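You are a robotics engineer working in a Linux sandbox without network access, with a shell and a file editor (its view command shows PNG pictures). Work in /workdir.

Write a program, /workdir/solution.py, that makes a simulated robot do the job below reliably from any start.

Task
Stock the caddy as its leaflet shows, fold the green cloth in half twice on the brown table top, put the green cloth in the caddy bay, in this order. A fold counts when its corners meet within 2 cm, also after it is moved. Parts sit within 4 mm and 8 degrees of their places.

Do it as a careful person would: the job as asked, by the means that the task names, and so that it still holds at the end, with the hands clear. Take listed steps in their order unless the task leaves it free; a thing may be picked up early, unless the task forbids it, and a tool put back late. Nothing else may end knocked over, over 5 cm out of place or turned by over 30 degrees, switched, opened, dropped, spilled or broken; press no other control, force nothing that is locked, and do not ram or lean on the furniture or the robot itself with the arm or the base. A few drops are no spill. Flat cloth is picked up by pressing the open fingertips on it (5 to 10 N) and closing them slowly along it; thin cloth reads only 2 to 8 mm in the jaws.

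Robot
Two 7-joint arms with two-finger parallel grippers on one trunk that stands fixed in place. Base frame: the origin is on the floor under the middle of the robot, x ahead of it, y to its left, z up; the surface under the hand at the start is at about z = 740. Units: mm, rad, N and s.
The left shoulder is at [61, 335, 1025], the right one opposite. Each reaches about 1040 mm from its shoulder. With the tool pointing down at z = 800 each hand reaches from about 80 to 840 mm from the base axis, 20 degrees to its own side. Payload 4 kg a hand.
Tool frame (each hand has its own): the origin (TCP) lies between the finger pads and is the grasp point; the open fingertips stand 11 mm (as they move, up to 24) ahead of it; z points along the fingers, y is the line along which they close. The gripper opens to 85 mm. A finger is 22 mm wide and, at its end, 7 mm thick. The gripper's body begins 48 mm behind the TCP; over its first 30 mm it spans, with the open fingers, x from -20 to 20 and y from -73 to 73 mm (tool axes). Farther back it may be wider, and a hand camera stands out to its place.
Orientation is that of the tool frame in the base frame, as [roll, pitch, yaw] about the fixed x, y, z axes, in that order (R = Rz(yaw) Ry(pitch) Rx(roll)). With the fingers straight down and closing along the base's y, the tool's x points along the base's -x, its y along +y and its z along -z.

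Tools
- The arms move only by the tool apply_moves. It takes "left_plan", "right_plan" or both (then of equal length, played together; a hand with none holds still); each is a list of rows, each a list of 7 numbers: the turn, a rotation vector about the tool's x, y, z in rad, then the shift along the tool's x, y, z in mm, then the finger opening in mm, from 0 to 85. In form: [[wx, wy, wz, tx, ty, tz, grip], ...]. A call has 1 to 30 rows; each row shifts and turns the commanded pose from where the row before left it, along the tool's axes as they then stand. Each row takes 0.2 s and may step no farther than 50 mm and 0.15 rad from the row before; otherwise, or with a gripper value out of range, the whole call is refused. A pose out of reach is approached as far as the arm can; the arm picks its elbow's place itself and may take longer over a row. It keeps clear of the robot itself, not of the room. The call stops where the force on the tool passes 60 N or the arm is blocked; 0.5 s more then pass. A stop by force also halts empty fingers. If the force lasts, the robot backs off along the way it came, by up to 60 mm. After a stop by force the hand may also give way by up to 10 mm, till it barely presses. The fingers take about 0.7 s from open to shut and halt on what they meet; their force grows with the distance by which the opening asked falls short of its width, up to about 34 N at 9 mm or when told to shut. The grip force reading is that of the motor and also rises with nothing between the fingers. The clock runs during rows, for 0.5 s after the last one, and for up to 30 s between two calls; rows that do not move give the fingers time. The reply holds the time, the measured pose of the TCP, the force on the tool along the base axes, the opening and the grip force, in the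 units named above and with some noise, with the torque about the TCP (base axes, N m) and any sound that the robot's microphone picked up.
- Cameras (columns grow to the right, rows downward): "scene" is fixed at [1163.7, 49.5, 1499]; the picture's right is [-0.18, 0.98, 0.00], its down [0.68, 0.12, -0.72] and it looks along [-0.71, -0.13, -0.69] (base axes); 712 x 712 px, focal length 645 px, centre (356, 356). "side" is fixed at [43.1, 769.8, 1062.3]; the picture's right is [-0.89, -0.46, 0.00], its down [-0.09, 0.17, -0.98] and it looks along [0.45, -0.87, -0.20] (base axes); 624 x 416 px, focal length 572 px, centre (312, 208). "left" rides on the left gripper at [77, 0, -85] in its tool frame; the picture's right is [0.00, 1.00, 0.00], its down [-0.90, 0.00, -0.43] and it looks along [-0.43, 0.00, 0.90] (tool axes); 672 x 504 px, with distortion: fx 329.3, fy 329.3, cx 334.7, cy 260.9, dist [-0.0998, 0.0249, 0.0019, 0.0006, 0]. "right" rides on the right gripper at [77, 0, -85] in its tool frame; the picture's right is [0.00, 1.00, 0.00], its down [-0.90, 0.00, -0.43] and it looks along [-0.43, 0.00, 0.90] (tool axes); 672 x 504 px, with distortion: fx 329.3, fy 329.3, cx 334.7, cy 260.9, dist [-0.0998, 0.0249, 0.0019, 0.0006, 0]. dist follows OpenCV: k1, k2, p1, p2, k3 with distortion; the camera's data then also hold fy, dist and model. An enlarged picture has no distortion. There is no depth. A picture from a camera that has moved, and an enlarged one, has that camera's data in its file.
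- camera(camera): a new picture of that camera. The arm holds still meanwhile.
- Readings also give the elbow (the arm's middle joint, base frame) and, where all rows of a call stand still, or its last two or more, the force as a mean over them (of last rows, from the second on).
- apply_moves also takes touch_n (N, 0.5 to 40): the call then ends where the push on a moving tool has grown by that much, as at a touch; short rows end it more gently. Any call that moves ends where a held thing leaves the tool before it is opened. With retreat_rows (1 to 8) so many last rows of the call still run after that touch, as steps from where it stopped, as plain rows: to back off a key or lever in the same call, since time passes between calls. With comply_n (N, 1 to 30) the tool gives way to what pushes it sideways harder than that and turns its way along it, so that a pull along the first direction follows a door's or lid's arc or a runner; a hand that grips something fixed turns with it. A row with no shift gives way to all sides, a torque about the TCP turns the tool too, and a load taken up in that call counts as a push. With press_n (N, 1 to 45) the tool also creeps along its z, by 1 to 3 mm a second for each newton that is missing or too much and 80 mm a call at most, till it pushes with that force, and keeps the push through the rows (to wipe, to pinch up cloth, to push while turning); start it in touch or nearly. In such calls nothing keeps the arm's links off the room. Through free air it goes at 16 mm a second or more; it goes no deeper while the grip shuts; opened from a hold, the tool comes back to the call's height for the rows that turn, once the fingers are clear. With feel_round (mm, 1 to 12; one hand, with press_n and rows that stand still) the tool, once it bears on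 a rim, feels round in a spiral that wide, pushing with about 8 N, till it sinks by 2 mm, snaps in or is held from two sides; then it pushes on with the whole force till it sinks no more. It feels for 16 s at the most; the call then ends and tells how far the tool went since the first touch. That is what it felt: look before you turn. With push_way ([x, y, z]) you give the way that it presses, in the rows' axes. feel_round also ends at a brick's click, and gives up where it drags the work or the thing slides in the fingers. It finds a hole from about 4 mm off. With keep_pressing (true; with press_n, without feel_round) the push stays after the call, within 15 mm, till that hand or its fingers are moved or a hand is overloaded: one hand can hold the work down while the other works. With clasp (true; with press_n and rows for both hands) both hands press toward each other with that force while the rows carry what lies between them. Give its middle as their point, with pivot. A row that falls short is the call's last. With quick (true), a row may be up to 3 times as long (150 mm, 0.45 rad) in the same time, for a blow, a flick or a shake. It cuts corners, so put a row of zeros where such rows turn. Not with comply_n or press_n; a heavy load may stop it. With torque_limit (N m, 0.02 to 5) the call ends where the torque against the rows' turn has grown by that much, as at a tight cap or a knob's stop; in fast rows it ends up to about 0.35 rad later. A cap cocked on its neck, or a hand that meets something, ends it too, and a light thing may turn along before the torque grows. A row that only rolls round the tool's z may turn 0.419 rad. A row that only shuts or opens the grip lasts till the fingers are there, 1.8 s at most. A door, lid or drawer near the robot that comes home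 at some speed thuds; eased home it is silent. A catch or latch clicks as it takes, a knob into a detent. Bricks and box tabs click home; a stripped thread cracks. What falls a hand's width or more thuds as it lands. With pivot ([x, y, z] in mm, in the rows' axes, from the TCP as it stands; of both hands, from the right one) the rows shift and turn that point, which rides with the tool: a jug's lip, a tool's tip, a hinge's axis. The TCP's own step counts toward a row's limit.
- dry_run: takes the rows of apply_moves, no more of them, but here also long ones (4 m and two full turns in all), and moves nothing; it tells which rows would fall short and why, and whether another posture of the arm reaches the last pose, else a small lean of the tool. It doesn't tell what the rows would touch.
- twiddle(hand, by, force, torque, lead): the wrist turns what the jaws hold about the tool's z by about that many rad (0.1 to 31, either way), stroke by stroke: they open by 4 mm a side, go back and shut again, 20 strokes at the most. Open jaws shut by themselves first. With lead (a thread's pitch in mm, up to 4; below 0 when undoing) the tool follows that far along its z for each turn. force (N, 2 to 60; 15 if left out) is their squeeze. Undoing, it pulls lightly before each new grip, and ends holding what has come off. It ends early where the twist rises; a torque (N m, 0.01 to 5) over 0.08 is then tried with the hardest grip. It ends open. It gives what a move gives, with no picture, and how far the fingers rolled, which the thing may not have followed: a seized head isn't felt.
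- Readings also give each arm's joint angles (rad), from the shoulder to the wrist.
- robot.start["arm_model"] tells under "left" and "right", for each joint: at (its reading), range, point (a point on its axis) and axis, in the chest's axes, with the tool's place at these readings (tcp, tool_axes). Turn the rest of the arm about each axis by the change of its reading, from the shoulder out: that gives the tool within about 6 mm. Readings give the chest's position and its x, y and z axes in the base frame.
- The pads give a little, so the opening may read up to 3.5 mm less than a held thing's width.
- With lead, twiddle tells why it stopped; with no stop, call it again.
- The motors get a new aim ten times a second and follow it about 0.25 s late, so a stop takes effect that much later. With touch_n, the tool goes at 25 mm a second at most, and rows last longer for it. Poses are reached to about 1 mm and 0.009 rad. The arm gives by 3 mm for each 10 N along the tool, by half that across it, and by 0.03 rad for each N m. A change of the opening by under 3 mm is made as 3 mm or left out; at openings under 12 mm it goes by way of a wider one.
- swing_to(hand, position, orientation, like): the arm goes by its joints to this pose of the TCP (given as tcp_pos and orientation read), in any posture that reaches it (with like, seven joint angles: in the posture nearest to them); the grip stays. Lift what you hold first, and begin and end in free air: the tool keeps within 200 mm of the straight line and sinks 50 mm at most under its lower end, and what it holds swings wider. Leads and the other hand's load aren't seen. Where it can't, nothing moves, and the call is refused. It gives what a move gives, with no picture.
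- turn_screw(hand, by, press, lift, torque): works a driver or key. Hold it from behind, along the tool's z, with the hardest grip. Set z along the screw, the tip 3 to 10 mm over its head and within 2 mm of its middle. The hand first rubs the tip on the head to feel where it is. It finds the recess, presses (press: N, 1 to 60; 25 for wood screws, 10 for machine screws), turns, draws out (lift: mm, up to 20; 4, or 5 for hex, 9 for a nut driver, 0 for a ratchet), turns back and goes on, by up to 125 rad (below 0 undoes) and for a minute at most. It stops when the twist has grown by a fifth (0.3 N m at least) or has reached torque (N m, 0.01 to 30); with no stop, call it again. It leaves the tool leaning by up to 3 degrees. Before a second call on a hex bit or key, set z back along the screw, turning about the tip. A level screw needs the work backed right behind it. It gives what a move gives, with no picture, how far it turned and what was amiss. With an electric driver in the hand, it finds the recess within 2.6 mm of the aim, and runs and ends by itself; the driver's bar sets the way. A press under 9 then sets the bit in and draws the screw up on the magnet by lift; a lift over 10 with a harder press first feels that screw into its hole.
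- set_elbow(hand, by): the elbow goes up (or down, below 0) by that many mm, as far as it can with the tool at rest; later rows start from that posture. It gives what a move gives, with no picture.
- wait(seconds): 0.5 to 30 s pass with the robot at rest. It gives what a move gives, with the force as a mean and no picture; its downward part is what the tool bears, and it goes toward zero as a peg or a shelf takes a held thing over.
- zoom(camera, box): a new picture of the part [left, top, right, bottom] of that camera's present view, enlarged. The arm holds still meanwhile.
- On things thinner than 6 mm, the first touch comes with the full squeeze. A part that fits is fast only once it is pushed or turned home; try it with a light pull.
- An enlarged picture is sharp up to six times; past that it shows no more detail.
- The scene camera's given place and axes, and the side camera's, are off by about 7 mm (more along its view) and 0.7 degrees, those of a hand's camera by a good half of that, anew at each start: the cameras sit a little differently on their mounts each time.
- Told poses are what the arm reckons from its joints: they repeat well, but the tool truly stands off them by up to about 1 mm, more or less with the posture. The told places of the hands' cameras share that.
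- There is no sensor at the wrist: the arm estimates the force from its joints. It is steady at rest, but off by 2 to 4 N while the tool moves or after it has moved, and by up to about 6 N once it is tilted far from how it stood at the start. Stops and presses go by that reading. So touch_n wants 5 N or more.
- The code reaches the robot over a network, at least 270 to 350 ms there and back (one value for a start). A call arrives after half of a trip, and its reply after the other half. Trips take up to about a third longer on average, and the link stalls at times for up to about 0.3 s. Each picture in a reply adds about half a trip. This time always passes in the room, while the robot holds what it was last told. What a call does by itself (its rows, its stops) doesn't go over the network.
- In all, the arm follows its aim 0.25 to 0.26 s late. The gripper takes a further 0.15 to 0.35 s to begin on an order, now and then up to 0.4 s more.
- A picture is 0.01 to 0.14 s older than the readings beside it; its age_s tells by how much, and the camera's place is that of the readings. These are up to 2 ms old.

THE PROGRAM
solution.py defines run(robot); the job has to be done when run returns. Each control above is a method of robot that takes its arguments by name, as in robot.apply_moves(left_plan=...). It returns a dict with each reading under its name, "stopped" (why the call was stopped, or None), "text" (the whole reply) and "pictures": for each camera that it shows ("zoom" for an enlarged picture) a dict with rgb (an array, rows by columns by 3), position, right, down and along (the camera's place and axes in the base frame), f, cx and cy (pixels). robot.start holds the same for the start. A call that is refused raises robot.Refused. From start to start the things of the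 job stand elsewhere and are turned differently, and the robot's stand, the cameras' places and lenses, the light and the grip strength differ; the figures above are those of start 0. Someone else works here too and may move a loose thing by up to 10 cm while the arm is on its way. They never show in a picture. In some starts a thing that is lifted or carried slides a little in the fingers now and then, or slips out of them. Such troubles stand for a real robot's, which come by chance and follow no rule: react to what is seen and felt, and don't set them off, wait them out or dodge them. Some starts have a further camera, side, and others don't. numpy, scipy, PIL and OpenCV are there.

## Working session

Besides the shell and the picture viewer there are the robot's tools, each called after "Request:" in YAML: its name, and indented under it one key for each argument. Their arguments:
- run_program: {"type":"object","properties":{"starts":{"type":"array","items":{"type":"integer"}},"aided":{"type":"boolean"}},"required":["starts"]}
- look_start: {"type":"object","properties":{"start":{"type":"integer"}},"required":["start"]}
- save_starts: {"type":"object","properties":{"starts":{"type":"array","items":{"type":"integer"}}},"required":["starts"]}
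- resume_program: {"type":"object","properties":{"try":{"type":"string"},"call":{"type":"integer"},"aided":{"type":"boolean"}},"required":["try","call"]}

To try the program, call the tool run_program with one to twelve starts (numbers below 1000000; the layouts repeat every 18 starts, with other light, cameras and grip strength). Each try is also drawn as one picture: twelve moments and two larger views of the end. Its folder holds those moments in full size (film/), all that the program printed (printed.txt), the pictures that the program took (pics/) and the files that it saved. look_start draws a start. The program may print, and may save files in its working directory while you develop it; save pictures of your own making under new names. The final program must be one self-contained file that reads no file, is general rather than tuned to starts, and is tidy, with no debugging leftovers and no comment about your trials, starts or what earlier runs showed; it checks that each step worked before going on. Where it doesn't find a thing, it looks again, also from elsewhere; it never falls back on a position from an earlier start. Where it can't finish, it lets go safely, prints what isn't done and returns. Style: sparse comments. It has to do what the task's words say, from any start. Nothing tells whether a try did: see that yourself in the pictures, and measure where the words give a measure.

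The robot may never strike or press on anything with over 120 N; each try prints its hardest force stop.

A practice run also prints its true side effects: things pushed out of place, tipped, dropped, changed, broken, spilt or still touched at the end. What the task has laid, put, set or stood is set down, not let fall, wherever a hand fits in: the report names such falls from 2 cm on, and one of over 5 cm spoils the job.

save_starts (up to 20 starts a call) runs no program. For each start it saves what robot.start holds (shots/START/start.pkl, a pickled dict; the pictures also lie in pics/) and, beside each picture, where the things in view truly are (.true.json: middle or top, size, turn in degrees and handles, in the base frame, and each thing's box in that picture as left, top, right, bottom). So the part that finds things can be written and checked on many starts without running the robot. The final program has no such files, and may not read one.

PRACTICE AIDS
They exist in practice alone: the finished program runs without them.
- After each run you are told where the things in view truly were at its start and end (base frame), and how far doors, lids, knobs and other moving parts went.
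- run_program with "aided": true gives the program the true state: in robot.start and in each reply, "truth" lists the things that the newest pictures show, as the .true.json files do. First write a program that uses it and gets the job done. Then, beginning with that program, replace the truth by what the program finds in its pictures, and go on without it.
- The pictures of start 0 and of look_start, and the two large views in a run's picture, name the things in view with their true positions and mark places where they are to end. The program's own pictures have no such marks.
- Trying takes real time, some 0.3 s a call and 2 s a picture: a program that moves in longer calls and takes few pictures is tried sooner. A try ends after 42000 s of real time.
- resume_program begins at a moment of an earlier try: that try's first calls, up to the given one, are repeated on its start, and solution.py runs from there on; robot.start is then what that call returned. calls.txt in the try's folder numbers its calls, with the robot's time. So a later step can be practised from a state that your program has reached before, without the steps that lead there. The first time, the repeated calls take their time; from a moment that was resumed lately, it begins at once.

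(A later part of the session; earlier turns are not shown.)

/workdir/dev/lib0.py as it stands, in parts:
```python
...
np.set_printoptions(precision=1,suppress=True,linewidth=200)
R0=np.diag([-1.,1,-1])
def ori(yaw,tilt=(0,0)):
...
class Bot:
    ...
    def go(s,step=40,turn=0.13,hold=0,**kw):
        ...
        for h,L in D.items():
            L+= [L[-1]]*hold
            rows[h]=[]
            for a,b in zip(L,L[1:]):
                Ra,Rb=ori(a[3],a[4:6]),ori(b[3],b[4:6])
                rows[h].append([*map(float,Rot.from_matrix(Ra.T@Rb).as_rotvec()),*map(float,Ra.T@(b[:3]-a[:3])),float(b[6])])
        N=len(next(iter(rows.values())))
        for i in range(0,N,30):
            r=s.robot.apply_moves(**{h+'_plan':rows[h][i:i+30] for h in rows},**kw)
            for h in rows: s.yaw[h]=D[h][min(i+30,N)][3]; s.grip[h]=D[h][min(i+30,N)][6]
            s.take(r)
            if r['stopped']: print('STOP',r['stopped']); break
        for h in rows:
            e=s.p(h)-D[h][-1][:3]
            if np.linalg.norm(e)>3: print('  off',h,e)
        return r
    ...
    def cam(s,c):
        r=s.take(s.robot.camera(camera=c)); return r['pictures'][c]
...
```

Request:
run_program:
  starts: [6,12,10]
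  aided: true

```text
start 6: the program ran to its end; ended at 35 s after 28 calls; force stops 0; side effects: none; picture: runs/004_start6/film.png
truly, at the start (base frame, mm): blue caddy middle [521.0, -358.0, 773.0], turned -84.0 degrees; filler tub middle [379.0, -185.0, 761.0], turned -3.0 degrees; roller sleeve middle [668.0, -193.0, 778.0], turned 33.0 degrees; stain bottle middle [540.0, -196.0, 773.0], turned -97.0 degrees; green cloth middle [527.0, 93.0, 741.0], its own corners [[371.0, -101.0, 741.0], [676.0, -91.0, 741.0], [672.0, 273.0, 741.0], [368.0, 263.0, 741.0]], 100% lying open; brown table top top [680.0, 175.0, 740.0], turned -90.0 degrees; caddy bay top [556.0, -354.0, 746.0], turned -84.0 degrees; white mailer right inner wall middle [490.0, 337.0, 741.0], turned to 0.0 degrees (shut 90.0, open 0.0); white mailer right wall top middle [490.0, 369.0, 741.0], turned to 0.0 degrees (shut 90.0, open 0.0)
truly, at the end (base frame, mm): blue caddy middle [521.0, -358.0, 773.0], turned -84.0 degrees; filler tub middle [379.0, -185.0, 761.0], turned -3.0 degrees; roller sleeve middle [668.0, -193.0, 778.0], turned 33.0 degrees; stain bottle middle [540.0, -196.0, 773.0], turned -97.0 degrees; green cloth middle [527.0, 93.0, 741.0], its own corners [[371.0, -101.0, 741.0], [676.0, -91.0, 741.0], [672.0, 273.0, 741.0], [368.0, 263.0, 741.0]], 100% lying open; brown table top top [680.0, 175.0, 740.0], turned -90.0 degrees; caddy bay top [556.0, -354.0, 746.0], turned -84.0 degrees; white mailer right outer wall middle [490.0, 402.0, 741.0], turned to -0.0 degrees (shut 90.0, open 0.0); white mailer right front ear middle [405.0, 410.0, 741.0], turned to -0.0 degrees (shut 90.0, open 0.0); white mailer right wall top middle [490.0, 369.0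, 741.0], turned to 0.0 degrees (shut 90.0, open 0.0); white mailer right inner wall middle [490.0, 337.0, 741.0], turned to 0.0 degrees (shut 90.0, open 0.0); white mailer right back ear middle [575.0, 410.0, 741.0], turned to 0.0 degrees (shut 90.0, open 0.0); white mailer middle [490.0, 520.0, 741.0], turned -90.0 degrees; white mailer front wall middle [404.0, 520.0, 741.0], turned to 0.0 degrees (shut 90.0, open 0.0); white mailer back wall middle [576.0, 520.0, 741.0], turned to -0.0 degrees (shut 90.0, open 0.0); white mailer right lid wing middle [661.0, 421.0, 741.0], turned to 0.0 degrees (shut 90.0, open 0.0)
truly, parts that move: white mailer right inner wall turns from 90 (shut) to 0 (open) degrees: 0 at the start, 0 to 0 on the way, 0 at the end; white mailer right wall top turns from 90 (shut) to 0 (open) degrees: 0 at the start, 0 to 0 on the way, 0 at the end; white mailer right outer wall turns from 90 (shut) to 0 (open) degrees: -0 at the start, -0 to -0 on the way, -0 at the end; white mailer right front ear turns from 90 (shut) to 0 (open) degrees: -0 at the start, -0 to -0 on the way, -0 at the end; white mailer right back ear turns from 90 (shut) to 0 (open) degrees: 0 at the start, 0 to 0 on the way, 0 at the end; white mailer right lid wing turns from 90 (shut) to 0 (open) degrees: 0 at the start, 0 to 0 on the way, 0 at the end; white mailer front wall turns from 90 (shut) to 0 (open) degrees: 0 at the start, 0 to 0 on the way, 0 at the end; white mailer back wall turns from 90 (shut) to 0 (open) degrees: -0 at the start, -0 to -0 on the way, -0 at the end
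] w 30.4 0.1
wall 20
pinch left t 7.8 [463.1 147.3 888.6] F [-0.9, -2.1, -3.0] w 0.0 32.1
pinch right t 7.8 [ 510.3 -217.2  920.6] F [1.8, -1.1, 1.5] w 0.0 32.1
wall 31
  off left [-49.4 -72.9 -34.6]
  off right [ -13.5 -151.7   -9.9]
lift left t 8.9 [470.9 160.1 895.4] F [-1.4, -1.4, -1.8] w 0.0 32.0
lift right t 8.9 [ 509.7 -212.7  920.1] F [0.4, -0.4, -0.3] w 0.0 31.8
lifted [[371.0, -101.0, 741.0], [676.0, -91.0, 741.0], [672.0, 273.0, 741.0], [368.0, 263.0, 741.0]] 01,32,03,12,02,13: [305.2 304.2 364.  364.  480.1 469.2] 743.0 1.0 wall 43
  off left [ 45.3 -64.4 130.3]
  off right [  67.3 -149.7  152.3]
laid left t 10.9 [485.6 167.8 898.3] F [0.0, -3.1, -2.1] w 0.0 32.0
laid right t 10.9 [ 510.5 -211.5  920.3] F [1.3, -1.6, 0.2] w 0.0 32.2
laid [[371.0, -101.0, 741.0], [676.0, -91.0, 741.0], [672.0, 273.0, 741.0], [368.0, 263.0, 741.0]] 01,32,03,12,02,13: [305.2 304.2 364.  364.  480.1 469.2] 743.0 1.0 wall 54
up left t 15.8 [ 459.9  167.9 1078.6] F [-0.6, -0.6, -3.9] w 24.8 0.2
up right t 15.8 [ 485.8 -211.9 1100.4] F [1.2, 0.7, 0.8] w 24.8 0.0
fold1 [[371.0, -101.0, 741.0], [676.0, -91.0, 741.0], [672.0, 273.0, 741.0], [368.0, 263.0, 741.0]] 01,32,03,12,02,13: [305.2 304.2 364.  364.  480.1 469.2] 743.0 1.0 wall 81
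  off right [  2.8 -27.6  23.2]
  off right [  0.8 -23.7  92.7]
press right t 23.4 [446.6  61.5 852.8] F [1.5, -2.1, 0.9] w 40.0 0.1
wall 107
pinch right t 25.9 [446.6  61.9 845.7] F [1.5, -1.1, 0.8] w 0.0 32.3
wall 117
  off right [  -1.2  -20.7 -103.7]
lift left t 27.4 [ 450.   400.2 1000. ] F [-0.1, -3.3, -1.8] w 24.8 0.1
lift right t 27.4 [444.6  64.6 856.3] F [0.9, -0.4, 0.4] w 0.0 31.9
lifted [[371.0, -101.0, 741.0], [676.0, -91.0, 741.0], [672.0, 273.0, 741.0], [368.0, 263.0, 741.0]] 01,32,03,12,02,13: [305.2 304.2 364.  364.  480.1 469.2] 743.0 1.0 wall 132
  off right [-2.6 70.  87.1]
laid left t 29.5 [ 450.   400.2 1000. ] F [-0.1, -3.2, -1.9] w 24.8 0.0
laid right t 29.5 [444.   65.3 857.1] F [-0.3, 0.9, 2.0] w 0.0 31.9
laid [[371.0, -101.0, 741.0], [676.0, -91.0, 741.0], [672.0, 273.0, 741.0], [368.0, 263.0, 741.0]] 01,32,03,12,02,13: [305.2 304.2 364.  364.  480.1 469.2] 743.0 1.0 wall 141
  off right [ -1.5 -23.5 -31.6]
up left t 33.6 [ 450.   400.3 1000. ] F [0.0, -3.7, -1.8] w 24.8 0.0
up right t 33.6 [444.3  61.8 918.4] F [1.1, 0.5, 2.2] w 30.1 0.1
fold2 [[371.0, -101.0, 741.0], [676.0, -91.0, 741.0], [672.0, 273.0, 741.0], [368.0, 263.0, 741.0]] 01,32,03,12,02,13: [305.2 304.2 364.  364.  480.1 469.2] 743.0 1.0 wall 161

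start 12: the program ran to its end; ended at 48 s after 28 calls; force stops 0; side effects: none; picture: runs/004_start12/film.png
truly, at the start (base frame, mm): blue caddy middle [587.0, -319.0, 773.0], turned -94.0 degrees; filler tub middle [425.0, -130.0, 761.0], turned 13.0 degrees; roller sleeve middle [685.0, -116.0, 778.0], turned 152.0 degrees; stain bottle middle [605.0, -159.0, 773.0], turned -123.0 degrees; green cloth middle [539.0, 150.0, 741.0], its own corners [[426.0, -71.0, 741.0], [722.0, 0.0, 741.0], [646.0, 356.0, 741.0], [349.0, 286.0, 741.0]], 100% lying open; brown table top top [680.0, 225.0, 740.0], turned -90.0 degrees; caddy bay top [622.0, -321.0, 746.0], turned -94.0 degrees; white mailer right inner wall middle [490.0, 387.0, 741.0], turned to 0.0 degrees (shut 90.0, open 0.0); white mailer right wall top middle [490.0, 419.0, 741.0], turned to 0.0 degrees (shut 90.0, open 0.0); leaflet middle [903.0, -122.0, 873.0], turned -94.0 degrees
truly, at the end (base frame, mm): blue caddy middle [587.0, -319.0, 773.0], turned -94.0 degrees; filler tub middle [425.0, -130.0, 761.0], turned 13.0 degrees; roller sleeve middle [685.0, -116.0, 778.0], turned 152.0 degrees; stain bottle middle [605.0, -159.0, 773.0], turned -123.0 degrees; green cloth middle [475.0, 139.0, 755.0], its own corners [[333.0, 146.0, 741.0], [548.0, 83.0, 741.0], [512.0, 242.0, 741.0], [352.0, 171.0, 741.0]], 33% lying open; brown table top top [680.0, 225.0, 740.0], turned -90.0 degrees; caddy bay top [622.0, -321.0, 746.0], turned -94.0 degrees; white mailer right inner wall middle [490.0, 387.0, 741.0], turned to 0.0 degrees (shut 90.0, open 0.0); white mailer right wall top middle [490.0, 419.0, 741.0], turned to 0.0 degrees (shut 90.0, open 0.0); white mailer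 right outer wall middle [490.0, 452.0, 741.0], turned to -0.0 degrees (shut 90.0, open 0.0); white mailer right front ear middle [405.0, 460.0, 741.0], turned to -0.0 degrees (shut 90.0, open 0.0); white mailer right back ear middle [574.0, 460.0, 741.0], turned to 0.0 degrees (shut 90.0, open 0.0); white mailer middle [490.0, 570.0, 741.0], turned -90.0 degrees; white mailer front wall middle [404.0, 570.0, 741.0], turned to 0.0 degrees (shut 90.0, open 0.0); white mailer back wall middle [576.0, 570.0, 741.0], turned to -0.0 degrees (shut 90.0, open 0.0); white mailer right lid wing middle [661.0, 472.0, 741.0], turned to 0.0 degrees (shut 90.0, open 0.0)
truly, parts that move: white mailer right inner wall turns from 90 (shut) to 0 (open) degrees: 0 at the start, 0 to 0 on the way, 0 at the end; white mailer right wall top turns from 90 (shut) to 0 (open) degrees: 0 at the start, 0 to 0 on the way, 0 at the end; white mailer right outer wall turns from 90 (shut) to 0 (open) degrees: -0 at the start, -0 to -0 on the way, -0 at the end; white mailer right back ear turns from 90 (shut) to 0 (open) degrees: 0 at the start, 0 to 0 on the way, 0 at the end; white mailer right front ear turns from 90 (shut) to 0 (open) degrees: -0 at the start, -0 to -0 on the way, -0 at the end; white mailer right lid wing turns from 90 (shut) to 0 (open) degrees: 0 at the start, 0 to 0 on the way, 0 at the end; white mailer back wall turns from 90 (shut) to 0 (open) degrees: -0 at the start, -0 to -0 on the way, -0 at the end; white mailer front wall turns from 90 (shut) to 0 (open) degrees: 0 at the start, 0 to 0 on the way, 0 at the end
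-0.  -8.6 67.3]
  off right [-0.4 -6.6 35.6]
press left t 6.1 [504.3 278.2 823.4] F [-1.1, -0.4, 0.9] w 40.0 0.1
press right t 6.1 [565.8  -8.6 789.7] F [-0.7, 0.2, -0.3] w 40.0 0.0
wall 20
pinch left t 8.6 [503.2 278.7 816.6] F [0.5, -0.8, 0.7] w 0.0 32.4
pinch right t 8.6 [565.7  -8.3 778.9] F [-0.1, 0.5, 0.7] w 0.0 33.2
wall 31
  off left [ -1.1  -4.5 -32.7]
  off right [ -0.7  -1.  -20.8]
lift left t 10.7 [503.7 282.3 897.3] F [-0.4, -0.6, -2.0] w 0.0 32.3
lift right t 10.7 [566.   -2.3 909.2] F [0.2, 0.6, -1.4] w 0.0 32.5
lifted [[426.0, -71.0, 741.0], [722.0, 0.0, 741.0], [646.0, 356.0, 741.0], [349.0, 286.0, 741.0]] 01,32,03,12,02,13: [304.4 305.1 365.2 364.  480.3 470. ] 743.0 1.0 wall 48
  off left [ 78.8  12.3 130. ]
  off right [ 93.1  19.7 144.3]
laid left t 12.6 [505.4 282.3 898. ] F [-0.8, 0.0, -1.8] w 0.0 32.5
laid right t 12.6 [581.5   1.6 912.3] F [-0.9, 0.6, -0.5] w 0.0 33.0
laid [[426.0, -71.0, 741.0], [722.0, 0.0, 741.0], [646.0, 356.0, 741.0], [349.0, 286.0, 741.0]] 01,32,03,12,02,13: [304.4 305.1 365.2 364.  480.3 470. ] 743.0 1.0 wall 57
up left t 18.3 [ 480.7  277.1 1078.6] F [0.4, 0.2, -1.2] w 24.8 0.2
up right t 18.3 [ 557.2   -4.5 1091.5] F [-1.1, 0.9, -0.2] w 24.8 0.1
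fold1 [[426.0, -71.0, 741.0], [722.0, 0.0, 741.0], [646.0, 356.0, 741.0], [349.0, 286.0, 741.0]] 01,32,03,12,02,13: [304.4 305.1 365.2 364.  480.3 470. ] 743.0 1.0 wall 86
press right t 25.4 [461.8 127.1 761. ] F [-1.8, -1.7, 8.3] w 55.2 1.9
wall 119
pinch right t 32.6 [463.1 128.4 765.4] F [-0.2, 1.5, 6.4] w 2.4 8.3
wall 233
  off right [-0.  -0.7 -4.8]
lift left t 35.5 [450.6 400.1 999.5] F [0.0, -0.5, 0.4] w 24.8 0.1
lift right t 35.5 [461.4 126.1 955.2] F [-1.0, 2.0, -2.8] w 2.4 7.1
lifted [[381.0, 164.0, 790.0], [570.0, 21.0, 741.0], [515.0, 240.0, 741.0], [388.0, 148.0, 777.0]] 01,32,03,12,02,13: [242.  160.9  21.8 225.8 161.7 224.8] 953.0 0.26 wall 306
laid left t 41.6 [450.6 400.  999.5] F [-0.5, -0.4, 0.0] w 24.8 0.1
laid right t 41.6 [480.3  39.4 768.9] F [0.2, -0.9, -2.2] w 2.4 6.9
laid [[334.0, 146.0, 741.0], [548.0, 83.0, 741.0], [512.0, 242.0, 741.0], [352.0, 171.0, 741.0]] 01,32,03,12,02,13: [223.1 175.   30.8 163.  202.2 214.8] 792.0 0.31 wall 403
up left t 46.6 [450.5 400.2 999.6] F [-0.3, 0.2, 0.2] w 24.8 0.0
up right t 46.6 [461.9 125.8 948.8] F [-1.4, 1.0, -0.8] w 30.4 0.0
fold2 [[333.0, 146.0, 741.0], [548.0, 83.0, 741.0], [512.0, 242.0, 741.0], [352.0, 171.0, 741.0]] 01,32,03,12,02,13: [224.  175.   31.4 163.  203.1 214.8] 792.0 0.33 wall 453

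start 10: the program ran to its end; ended at 41 s after 28 calls; force stops 0; side effects: none; picture: runs/004_start10/film.png
truly, at the start (base frame, mm): blue caddy middle [553.0, -318.0, 773.0], turned -89.0 degrees; filler tub middle [372.0, -129.0, 761.0], turned 5.0 degrees; roller sleeve middle [582.0, -113.0, 778.0], turned -75.0 degrees; stain bottle middle [433.0, -138.0, 773.0], turned -106.0 degrees; green cloth middle [544.0, 156.0, 741.0], its own corners [[371.0, -24.0, 741.0], [676.0, -41.0, 741.0], [705.0, 323.0, 741.0], [400.0, 340.0, 741.0]], 100% lying open; brown table top top [680.0, 225.0, 740.0], turned -90.0 degrees; caddy bay top [588.0, -318.0, 746.0], turned -89.0 degrees
truly, at the end (base frame, mm): blue caddy middle [553.0, -318.0, 773.0], turned -89.0 degrees; filler tub middle [372.0, -129.0, 761.0], turned 5.0 degrees; roller sleeve middle [582.0, -113.0, 778.0], turned -75.0 degrees; stain bottle middle [433.0, -138.0, 773.0], turned -106.0 degrees; green cloth middle [481.0, 244.0, 757.0], its own corners [[420.0, 277.0, 741.0], [514.0, 117.0, 741.0], [607.0, 283.0, 741.0], [451.0, 309.0, 741.0]], 28% lying open; brown table top top [680.0, 225.0, 740.0], turned -90.0 degrees; caddy bay top [588.0, -318.0, 746.0], turned -89.0 degrees; white mailer right inner wall middle [490.0, 387.0, 741.0], turned to 0.0 degrees (shut 90.0, open 0.0); white mailer right wall top middle [490.0, 419.0, 741.0], turned to 0.0 degrees (shut 90.0, open 0.0); white mailer right outer wall middle [490.0, 452.0, 741.0], turned to -0.0 degrees (shut 90.0, open 0.0); white mailer right front ear middle [405.0, 460.0, 741.0], turned to -0.0 degrees (shut 90.0, open 0.0); white mailer right back ear middle [574.0, 460.0, 741.0], turned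 to 0.0 degrees (shut 90.0, open 0.0); white mailer middle [490.0, 570.0, 741.0], turned -90.0 degrees; white mailer front wall middle [404.0, 570.0, 741.0], turned to 0.0 degrees (shut 90.0, open 0.0); white mailer back wall middle [576.0, 570.0, 741.0], turned to -0.0 degrees (shut 90.0, open 0.0); white mailer right lid wing middle [661.0, 472.0, 741.0], turned to 0.0 degrees (shut 90.0, open 0.0)
truly, parts that move: white mailer right inner wall turns from 90 (shut) to 0 (open) degrees: 0 at the start, 0 to 0 on the way, 0 at the end; white mailer right wall top turns from 90 (shut) to 0 (open) degrees: 0 at the start, 0 to 0 on the way, 0 at the end; white mailer right outer wall turns from 90 (shut) to 0 (open) degrees: -0 at the start, -0 to -0 on the way, -0 at the end; white mailer right back ear turns from 90 (shut) to 0 (open) degrees: 0 at the start, 0 to 0 on the way, 0 at the end; white mailer right front ear turns from 90 (shut) to 0 (open) degrees: -0 at the start, -0 to -0 on the way, -0 at the end; white mailer right lid wing turns from 90 (shut) to 0 (open) degrees: 0 at the start, 0 to 0 on the way, 0 at the end; white mailer back wall turns from 90 (shut) to 0 (open) degrees: -0 at the start, -0 to -0 on the way, -0 at the end; white mailer front wall turns from 90 (shut) to 0 (open) degrees: 0 at the start, 0 to 0 on the way, 0 at the end
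-39.6 101.9]
press left t 6.3 [526.2 244.9 900.6] F [1.0, 0.4, 0.3] w 50.4 0.1
press right t 6.3 [517.4 -37.3 856.8] F [0.0, 1.0, 1.0] w 50.4 0.1
wall 24
pinch left t 8.9 [526.  244.8 892.8] F [0.7, 0.6, 0.2] w 0.0 20.0
pinch right t 8.9 [517.3 -37.3 851.2] F [-0.1, 0.9, 1.8] w 0.0 20.5
wall 36
  off left [-23.2 -45.  -32.8]
  off right [ -6.6 -29.7 -58.2]
lift left t 10.0 [526.5 251.6 897.2] F [-0.3, 0.7, 0.3] w 0.0 19.7
lift right t 10.0 [519.7 -27.3 871.8] F [0.6, -0.4, 0.8] w 0.0 20.0
lifted [[371.0, -24.0, 741.0], [676.0, -41.0, 741.0], [705.0, 323.0, 741.0], [400.0, 340.0, 741.0]] 01,32,03,12,02,13: [305.5 305.5 365.2 365.2 481.6 470.5] 743.0 1.0 wall 48
  off left [ 58.  -51.4 129.8]
  off right [ 87.  -32.4 111.9]
laid left t 12.0 [528.  251.6 897.8] F [-0.1, 0.7, 0.0] w 0.0 19.9
laid right t 12.0 [533.5 -23.7 879.9] F [1.1, 0.4, 1.6] w 0.0 20.1
laid [[371.0, -24.0, 741.0], [676.0, -41.0, 741.0], [705.0, 323.0, 741.0], [400.0, 340.0, 741.0]] 01,32,03,12,02,13: [305.5 305.5 365.2 365.2 481.6 470.5] 743.0 1.0 wall 56
up left t 17.4 [ 503.3  253.4 1078.1] F [0.6, 3.4, -1.8] w 24.8 0.0
up right t 17.4 [ 508.5  -22.  1059.7] F [1.4, 1.5, -0.5] w 24.8 0.1
fold1 [[371.0, -24.0, 741.0], [676.0, -41.0, 741.0], [705.0, 323.0, 741.0], [400.0, 340.0, 741.0]] 01,32,03,12,02,13: [305.5 305.5 365.2 365.2 481.6 470.5] 743.0 1.0 wall 83
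press right t 25.8 [462.2 157.2 757. ] F [-1.1, -0.8, 6.7] w 71.2 1.7
wall 116
pinch right t 29.4 [462.7 157.2 765.9] F [0.1, -0.7, 7.4] w 8.4 19.7
wall 162
  off right [-0.  -0.4 -4.7]
lift left t 32.6 [ 450.4  399.4 1000.6] F [0.5, 1.2, -0.9] w 24.8 0.1
lift right t 32.6 [462.2 155.1 955.3] F [0.3, -0.5, -0.9] w 2.4 2.8
lifted [[392.0, 155.0, 780.0], [494.0, 31.0, 741.0], [606.0, 283.0, 743.0], [397.0, 145.0, 747.0]] 01,32,03,12,02,13: [165.2 250.5  34.8 275.8 252.1 149.8] 944.0 0.3 wall 235
  off right [ 12.8 170.9 184.6]
laid left t 35.8 [ 450.4  399.4 1000.6] F [0.5, 1.2, -1.0] w 24.8 0.1
laid right t 35.8 [467.9 236.7 954.6] F [0.3, 0.4, 1.0] w 2.4 2.6
laid [[399.0, 263.0, 780.0], [506.0, 116.0, 741.0], [607.0, 283.0, 741.0], [398.0, 269.0, 750.0]] 01,32,03,12,02,13: [186.  209.7  30.6 195.2 212.6 187.5] 943.0 0.2 wall 287
up left t 40.2 [ 450.4  399.3 1000.5] F [0.5, 1.2, -0.7] w 24.8 0.0
up right t 40.2 [462.4 155.1 950.4] F [0.2, 0.8, 0.6] w 30.4 0.1
fold2 [[420.0, 277.0, 741.0], [514.0, 117.0, 741.0], [607.0, 283.0, 741.0], [451.0, 309.0, 741.0]] 01,32,03,12,02,13: [185.6 158.2  44.6 190.3 187.1 202.1] 799.0 0.28 wall 326
```

```bash
cd /workdir; ls runs; for r in runs/00[456]*; do echo $r; cat $r/printed.txt; done
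```

```text
002_start16
003_start6
004_start10
004_start12
004_start6
runs/004_start10
start [[371.0, -24.0, 741.0], [676.0, -41.0, 741.0], [705.0, 323.0, 741.0], [400.0, 340.0, 741.0]] 01,32,03,12,02,13: [305.5 305.5 365.2 365.2 481.6 470.5] 743.0 1.0 wall 0
  off left [-27.9 -63.  175.1]
  off right [-14.1 -65.9 161.2]
above left t 3.4 [521.8 233.6 950.1] F [-0.6, -0.3, -1.0] w 50.4 0.1
above right t 3.4 [512.2 -63.5 936.2] F [-0.7, -0.8, -0.2] w 50.4 0.1
wall 13
  off left [-24.2 -52.1 145.7]
  off right [ -8.5 -39.6 101.9]
press left t 6.3 [526.2 244.9 900.6] F [1.0, 0.4, 0.3] w 50.4 0.1
press right t 6.3 [517.4 -37.3 856.8] F [0.0, 1.0, 1.0] w 50.4 0.1
wall 24
pinch left t 8.9 [526.  244.8 892.8] F [0.7, 0.6, 0.2] w 0.0 20.0
pinch right t 8.9 [517.3 -37.3 851.2] F [-0.1, 0.9, 1.8] w 0.0 20.5
wall 36
  off left [-23.2 -45.  -32.8]
  off right [ -6.6 -29.7 -58.2]
lift left t 10.0 [526.5 251.6 897.2] F [-0.3, 0.7, 0.3] w 0.0 19.7
lift right t 10.0 [519.7 -27.3 871.8] F [0.6, -0.4, 0.8] w 0.0 20.0
lifted [[371.0, -24.0, 741.0], [676.0, -41.0, 741.0], [705.0, 323.0, 741.0], [400.0, 340.0, 741.0]] 01,32,03,12,02,13: [305.5 305.5 365.2 365.2 481.6 470.5] 743.0 1.0 wall 48
  off left [ 58.  -51.4 129.8]
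  off right [ 87.  -32.4 111.9]
laid left t 12.0 [528.  251.6 897.8] F [-0.1, 0.7, 0.0] w 0.0 19.9
laid right t 12.0 [533.5 -23.7 879.9] F [1.1, 0.4, 1.6] w 0.0 20.1
laid [[371.0, -24.0, 741.0], [676.0, -41.0, 741.0], [705.0, 323.0, 741.0], [400.0, 340.0, 741.0]] 01,32,03,12,02,13: [305.5 305.5 365.2 365.2 481.6 470.5] 743.0 1.0 wall 56
up left t 17.4 [ 503.3  253.4 1078.1] F [0.6, 3.4, -1.8] w 24.8 0.0
up right t 17.4 [ 508.5  -22.  1059.7] F [1.4, 1.5, -0.5] w 24.8 0.1
fold1 [[371.0, -24.0, 741.0], [676.0, -41.0, 741.0], [705.0, 323.0, 741.0], [400.0, 340.0, 741.0]] 01,32,03,12,02,13: [305.5 305.5 365.2 365.2 481.6 470.5] 743.0 1.0 wall 83
press right t 25.8 [462.2 157.2 757. ] F [-1.1, -0.8, 6.7] w 71.2 1.7
wall 116
pinch right t 29.4 [462.7 157.2 765.9] F [0.1, -0.7, 7.4] w 8.4 19.7
wall 162
  off right [-0.  -0.4 -4.7]
lift left t 32.6 [ 450.4  399.4 1000.6] F [0.5, 1.2, -0.9] w 24.8 0.1
lift right t 32.6 [462.2 155.1 955.3] F [0.3, -0.5, -0.9] w 2.4 2.8
lifted [[392.0, 155.0, 780.0], [494.0, 31.0, 741.0], [606.0, 283.0, 743.0], [397.0, 145.0, 747.0]] 01,32,03,12,02,13: [165.2 250.5  34.8 275.8 252.1 149.8] 944.0 0.3 wall 235
  off right [ 12.8 170.9 184.6]
laid left t 35.8 [ 450.4  399.4 1000.6] F [0.5, 1.2, -1.0] w 24.8 0.1
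laid right t 35.8 [467.9 236.7 954.6] F [0.3, 0.4, 1.0] w 2.4 2.6
laid [[399.0, 263.0, 780.0], [506.0, 116.0, 741.0], [607.0, 283.0, 741.0], [398.0, 269.0, 750.0]] 01,32,03,12,02,13: [186.  209.7  30.6 195.2 212.6 187.5] 943.0 0.2 wall 287
up left t 40.2 [ 450.4  399.3 1000.5] F [0.5, 1.2, -0.7] w 24.8 0.0
up right t 40.2 [462.4 155.1 950.4] F [0.2, 0.8, 0.6] w 30.4 0.1
fold2 [[420.0, 277.0, 741.0], [514.0, 117.0, 741.0], [607.0, 283.0, 741.0], [451.0, 309.0, 741.0]] 01,32,03,12,02,13: [185.6 158.2  44.6 190.3 187.1 202.1] 799.0 0.28 wall 326
runs/004_start12
start [[426.0, -71.0, 741.0], [722.0, 0.0, 741.0], [646.0, 356.0, 741.0], [349.0, 286.0, 741.0]] 01,32,03,12,02,13: [304.4 305.1 365.2 364.  480.3 470. ] 743.0 1.0 wall 0
  off left [  3.  -23.  139.4]
  off right [ -2.7 -29.4 133.9]
above left t 3.1 [507.8 263.8 914.4] F [-0.5, -1.0, -0.4] w 40.0 0.0
above right t 3.1 [564.  -30.7 908.9] F [-0.7, 2.9, -1.2] w 40.0 0.1
wall 10
  off left [-0.  -8.6 67.3]
  off right [-0.4 -6.6 35.6]
press left t 6.1 [504.3 278.2 823.4] F [-1.1, -0.4, 0.9] w 40.0 0.1
press right t 6.1 [565.8  -8.6 789.7] F [-0.7, 0.2, -0.3] w 40.0 0.0
wall 20
pinch left t 8.6 [503.2 278.7 816.6] F [0.5, -0.8, 0.7] w 0.0 32.4
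pinch right t 8.6 [565.7  -8.3 778.9] F [-0.1, 0.5, 0.7] w 0.0 33.2
wall 31
  off left [ -1.1  -4.5 -32.7]
  off right [ -0.7  -1.  -20.8]
lift left t 10.7 [503.7 282.3 897.3] F [-0.4, -0.6, -2.0] w 0.0 32.3
lift right t 10.7 [566.   -2.3 909.2] F [0.2, 0.6, -1.4] w 0.0 32.5
lifted [[426.0, -71.0, 741.0], [722.0, 0.0, 741.0], [646.0, 356.0, 741.0], [349.0, 286.0, 741.0]] 01,32,03,12,02,13: [304.4 305.1 365.2 364.  480.3 470. ] 743.0 1.0 wall 48
  off left [ 78.8  12.3 130. ]
  off right [ 93.1  19.7 144.3]
laid left t 12.6 [505.4 282.3 898. ] F [-0.8, 0.0, -1.8] w 0.0 32.5
laid right t 12.6 [581.5   1.6 912.3] F [-0.9, 0.6, -0.5] w 0.0 33.0
laid [[426.0, -71.0, 741.0], [722.0, 0.0, 741.0], [646.0, 356.0, 741.0], [349.0, 286.0, 741.0]] 01,32,03,12,02,13: [304.4 305.1 365.2 364.  480.3 470. ] 743.0 1.0 wall 57
up left t 18.3 [ 480.7  277.1 1078.6] F [0.4, 0.2, -1.2] w 24.8 0.2
up right t 18.3 [ 557.2   -4.5 1091.5] F [-1.1, 0.9, -0.2] w 24.8 0.1
fold1 [[426.0, -71.0, 741.0], [722.0, 0.0, 741.0], [646.0, 356.0, 741.0], [349.0, 286.0, 741.0]] 01,32,03,12,02,13: [304.4 305.1 365.2 364.  480.3 470. ] 743.0 1.0 wall 86
press right t 25.4 [461.8 127.1 761. ] F [-1.8, -1.7, 8.3] w 55.2 1.9
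wall 119
pinch right t 32.6 [463.1 128.4 765.4] F [-0.2, 1.5, 6.4] w 2.4 8.3
wall 233
  off right [-0.  -0.7 -4.8]
lift left t 35.5 [450.6 400.1 999.5] F [0.0, -0.5, 0.4] w 24.8 0.1
lift right t 35.5 [461.4 126.1 955.2] F [-1.0, 2.0, -2.8] w 2.4 7.1
lifted [[381.0, 164.0, 790.0], [570.0, 21.0, 741.0], [515.0, 240.0, 741.0], [388.0, 148.0, 777.0]] 01,32,03,12,02,13: [242.  160.9  21.8 225.8 161.7 224.8] 953.0 0.26 wall 306
laid left t 41.6 [450.6 400.  999.5] F [-0.5, -0.4, 0.0] w 24.8 0.1
laid right t 41.6 [480.3  39.4 768.9] F [0.2, -0.9, -2.2] w 2.4 6.9
laid [[334.0, 146.0, 741.0], [548.0, 83.0, 741.0], [512.0, 242.0, 741.0], [352.0, 171.0, 741.0]] 01,32,03,12,02,13: [223.1 175.   30.8 163.  202.2 214.8] 792.0 0.31 wall 403
up left t 46.6 [450.5 400.2 999.6] F [-0.3, 0.2, 0.2] w 24.8 0.0
up right t 46.6 [461.9 125.8 948.8] F [-1.4, 1.0, -0.8] w 30.4 0.0
fold2 [[333.0, 146.0, 741.0], [548.0, 83.0, 741.0], [512.0, 242.0, 741.0], [352.0, 171.0, 741.0]] 01,32,03,12,02,13: [224.  175.   31.4 163.  203.1 214.8] 792.0 0.33 wall 453
runs/004_start6
start [[371.0, -101.0, 741.0], [676.0, -91.0, 741.0], [672.0, 273.0, 741.0], [368.0, 263.0, 741.0]] 01,32,03,12,02,13: [305.2 304.2 364.  364.  480.1 469.2] 743.0 1.0 wall 0
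  off left [-66.9 -99.4 167.6]
  off right [ -12.6 -161.9  169.8]
above left t 2.7 [453.4 133.6 942.6] F [-1.0, -3.0, -2.0] w 29.4 0.0
above right t 2.7 [ 510.6 -222.9  944.8] F [2.2, -0.8, 0.2] w 30.4 0.2
wall 10
  off left [-57.2 -85.3 149.9]
  off right [ -13.1 -156.7  169.3]
press left t 5.4 [462.4 148.3 902.5] F [-0.1, -1.4, -2.6] w 29.4 0.0
press right t 5.4 [ 510.4 -217.3  927.9] F [1.4, -1.1, -0.2] w 30.4 0.1
wall 20
pinch left t 7.8 [463.1 147.3 888.6] F [-0.9, -2.1, -3.0] w 0.0 32.1
pinch right t 7.8 [ 510.3 -217.2  920.6] F [1.8, -1.1, 1.5] w 0.0 32.1
wall 31
  off left [-49.4 -72.9 -34.6]
  off right [ -13.5 -151.7   -9.9]
lift left t 8.9 [470.9 160.1 895.4] F [-1.4, -1.4, -1.8] w 0.0 32.0
lift right t 8.9 [ 509.7 -212.7  920.1] F [0.4, -0.4, -0.3] w 0.0 31.8
lifted [[371.0, -101.0, 741.0], [676.0, -91.0, 741.0], [672.0, 273.0, 741.0], [368.0, 263.0, 741.0]] 01,32,03,12,02,13: [305.2 304.2 364.  364.  480.1 469.2] 743.0 1.0 wall 43
  off left [ 45.3 -64.4 130.3]
  off right [  67.3 -149.7  152.3]
laid left t 10.9 [485.6 167.8 898.3] F [0.0, -3.1, -2.1] w 0.0 32.0
laid right t 10.9 [ 510.5 -211.5  920.3] F [1.3, -1.6, 0.2] w 0.0 32.2
laid [[371.0, -101.0, 741.0], [676.0, -91.0, 741.0], [672.0, 273.0, 741.0], [368.0, 263.0, 741.0]] 01,32,03,12,02,13: [305.2 304.2 364.  364.  480.1 469.2] 743.0 1.0 wall 54
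up left t 15.8 [ 459.9  167.9 1078.6] F [-0.6, -0.6, -3.9] w 24.8 0.2
up right t 15.8 [ 485.8 -211.9 1100.4] F [1.2, 0.7, 0.8] w 24.8 0.0
fold1 [[371.0, -101.0, 741.0], [676.0, -91.0, 741.0], [672.0, 273.0, 741.0], [368.0, 263.0, 741.0]] 01,32,03,12,02,13: [305.2 304.2 364.  364.  480.1 469.2] 743.0 1.0 wall 81
  off right [  2.8 -27.6  23.2]
  off right [  0.8 -23.7  92.7]
press right t 23.4 [446.6  61.5 852.8] F [1.5, -2.1, 0.9] w 40.0 0.1
wall 107
pinch right t 25.9 [446.6  61.9 845.7] F [1.5, -1.1, 0.8] w 0.0 32.3
wall 117
  off right [  -1.2  -20.7 -103.7]
lift left t 27.4 [ 450.   400.2 1000. ] F [-0.1, -3.3, -1.8] w 24.8 0.1
lift right t 27.4 [444.6  64.6 856.3] F [0.9, -0.4, 0.4] w 0.0 31.9
lifted [[371.0, -101.0, 741.0], [676.0, -91.0, 741.0], [672.0, 273.0, 741.0], [368.0, 263.0, 741.0]] 01,32,03,12,02,13: [305.2 304.2 364.  364.  480.1 469.2] 743.0 1.0 wall 132
  off right [-2.6 70.  87.1]
laid left t 29.5 [ 450.   400.2 1000. ] F [-0.1, -3.2, -1.9] w 24.8 0.0
laid right t 29.5 [444.   65.3 857.1] F [-0.3, 0.9, 2.0] w 0.0 31.9
laid [[371.0, -101.0, 741.0], [676.0, -91.0, 741.0], [672.0, 273.0, 741.0], [368.0, 263.0, 741.0]] 01,32,03,12,02,13: [305.2 304.2 364.  364.  480.1 469.2] 743.0 1.0 wall 141
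  off right [ -1.5 -23.5 -31.6]
up left t 33.6 [ 450.   400.3 1000. ] F [0.0, -3.7, -1.8] w 24.8 0.0
up right t 33.6 [444.3  61.8 918.4] F [1.1, 0.5, 2.2] w 30.1 0.1
fold2 [[371.0, -101.0, 741.0], [676.0, -91.0, 741.0], [672.0, 273.0, 741.0], [368.0, 263.0, 741.0]] 01,32,03,12,02,13: [305.2 304.2 364.  364.  480.1 469.2] 743.0 1.0 wall 161
```

```bash
cd /workdir; python3 - <<'E'
import re
s=open('dev/lib0.py').read()
s=s.replace("R0=np.diag","""import builtins
LOG=open('log.txt','w')
def print(*a): builtins.print(*a,file=LOG,flush=True)
R0=np.diag""",1)
s=s.replace("""            r=s.robot.apply_moves(**{h+'_plan':rows[h][i:i+30] for h in rows},**kw)
""","""            if kw.get('dry'):
                r=s.robot.dry_run(**{h+'_plan':rows[h][i:i+30] for h in rows}); print('DRY',r['text']); return r
            r=s.robot.apply_moves(**{h+'_plan':rows[h][i:i+30] for h in rows},**kw)
""")
s=s.replace("""print('  off',h,e)""","""print('  off',h,e, r['text'] if np.linalg.norm(e)>12 and not r['stopped'] else '')""")
open('dev/lib0.py','w').write(s)
E
cat > dev/e3.py <<'E'
def run(robot):
    b=Bot(robot)
    b.go(left=dict(p=[520,330,950]),right=dict(p=[520,-300,950]))
    for dy in (300,250,200,150):
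      for yl,yr in [(0,0),(-1.57,-1.57),(-1.57,1.57-6.283),(-1.57,0),(0,-1.57)]:
        print(dy,yl,yr)
        b.go(left=dict(p=[520,90+dy/2,770],yaw=yl),right=dict(p=[520,90-dy/2,770],yaw=yr),dry=True,step=60,turn=0.3)
    for y in (-100,0,100,200):
      for yr in (0,-1.57,-3.14,-4.7):
        print('right alone',y,yr)
        b.go(left=dict(p=[450,600,1000]),right=dict(p=[520,y,770],yaw=yr),dry=True,step=60,turn=0.3)
    r=b.go(left=dict(p=[520,240,770],yaw=-1.57),right=dict(p=[520,-60,770],yaw=-1.57))
    print(r['text']); b.cam('scene'); b.cam('side')
E
cat dev/lib0.py dev/e3.py > solution.py
```

```text
(no output)
```

Request:
run_program:
  starts: [6]

```text
start 6: the program ran to its end; ended at 20 s after 40 calls; force stops 0; side effects: none; picture: runs/005_start6/film.png
truly, at the start (base frame, mm): blue caddy middle [521.0, -358.0, 773.0], turned -84.0 degrees; filler tub middle [379.0, -185.0, 761.0], turned -3.0 degrees; roller sleeve middle [668.0, -193.0, 778.0], turned 33.0 degrees; stain bottle middle [540.0, -196.0, 773.0], turned -97.0 degrees; green cloth middle [527.0, 93.0, 741.0], its own corners [[371.0, -101.0, 741.0], [676.0, -91.0, 741.0], [672.0, 273.0, 741.0], [368.0, 263.0, 741.0]], 100% lying open; brown table top top [680.0, 175.0, 740.0], turned -90.0 degrees; caddy bay top [556.0, -354.0, 746.0], turned -84.0 degrees; white mailer right inner wall middle [490.0, 337.0, 741.0], turned to 0.0 degrees (shut 90.0, open 0.0); white mailer right wall top middle [490.0, 369.0, 741.0], turned to 0.0 degrees (shut 90.0, open 0.0)
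truly, at the end (base frame, mm): blue caddy middle [521.0, -358.0, 773.0], turned -84.0 degrees; filler tub middle [379.0, -185.0, 761.0], turned -3.0 degrees; roller sleeve middle [668.0, -193.0, 778.0], turned 33.0 degrees; stain bottle middle [540.0, -196.0, 773.0], turned -97.0 degrees; green cloth middle [527.0, 93.0, 741.0], its own corners [[371.0, -101.0, 741.0], [676.0, -91.0, 741.0], [672.0, 273.0, 741.0], [368.0, 263.0, 741.0]], 100% lying open; brown table top top [680.0, 175.0, 740.0], turned -90.0 degrees; caddy bay top [556.0, -354.0, 746.0], turned -84.0 degrees; white mailer right inner wall middle [490.0, 337.0, 741.0], turned to 0.0 degrees (shut 90.0, open 0.0); white mailer right wall top middle [490.0, 369.0, 741.0], turned to 0.0 degrees (shut 90.0, open 0.0); white mailer right outer wall middle [490.0, 402.0, 741.0], turned to -0.0 degrees (shut 90.0, open 0.0); white mailer right back ear middle [575.0, 410.0, 741.0], turned to 0.0 degrees (shut 90.0, open 0.0); white mailer right front ear middle [405.0, 410.0, 741.0], turned to -0.0 degrees (shut 90.0, open 0.0); white mailer right lid wing middle [661.0, 421.0, 741.0], turned to 0.0 degrees (shut 90.0, open 0.0); white mailer middle [490.0, 520.0, 741.0], turned -90.0 degrees; white mailer back wall middle [576.0, 520.0, 741.0], turned to -0.0 degrees (shut 90.0, open 0.0); white mailer front wall middle [404.0, 520.0, 741.0], turned to 0.0 degrees (shut 90.0, open 0.0)
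truly, parts that move: white mailer right inner wall turns from 90 (shut) to 0 (open) degrees: 0 at the start, 0 to 0 on the way, 0 at the end; white mailer right wall top turns from 90 (shut) to 0 (open) degrees: 0 at the start, 0 to 0 on the way, 0 at the end; white mailer right outer wall turns from 90 (shut) to 0 (open) degrees: -0 at the start, -0 to -0 on the way, -0 at the end; white mailer right back ear turns from 90 (shut) to 0 (open) degrees: 0 at the start, 0 to 0 on the way, 0 at the end; white mailer right front ear turns from 90 (shut) to 0 (open) degrees: -0 at the start, -0 to -0 on the way, -0 at the end; white mailer right lid wing turns from 90 (shut) to 0 (open) degrees: 0 at the start, 0 to 0 on the way, 0 at the end; white mailer back wall turns from 90 (shut) to 0 (open) degrees: -0 at the start, -0 to -0 on the way, -0 at the end; white mailer front wall turns from 90 (shut) to 0 (open) degrees: 0 at the start, 0 to 0 on the way, 0 at the end
```

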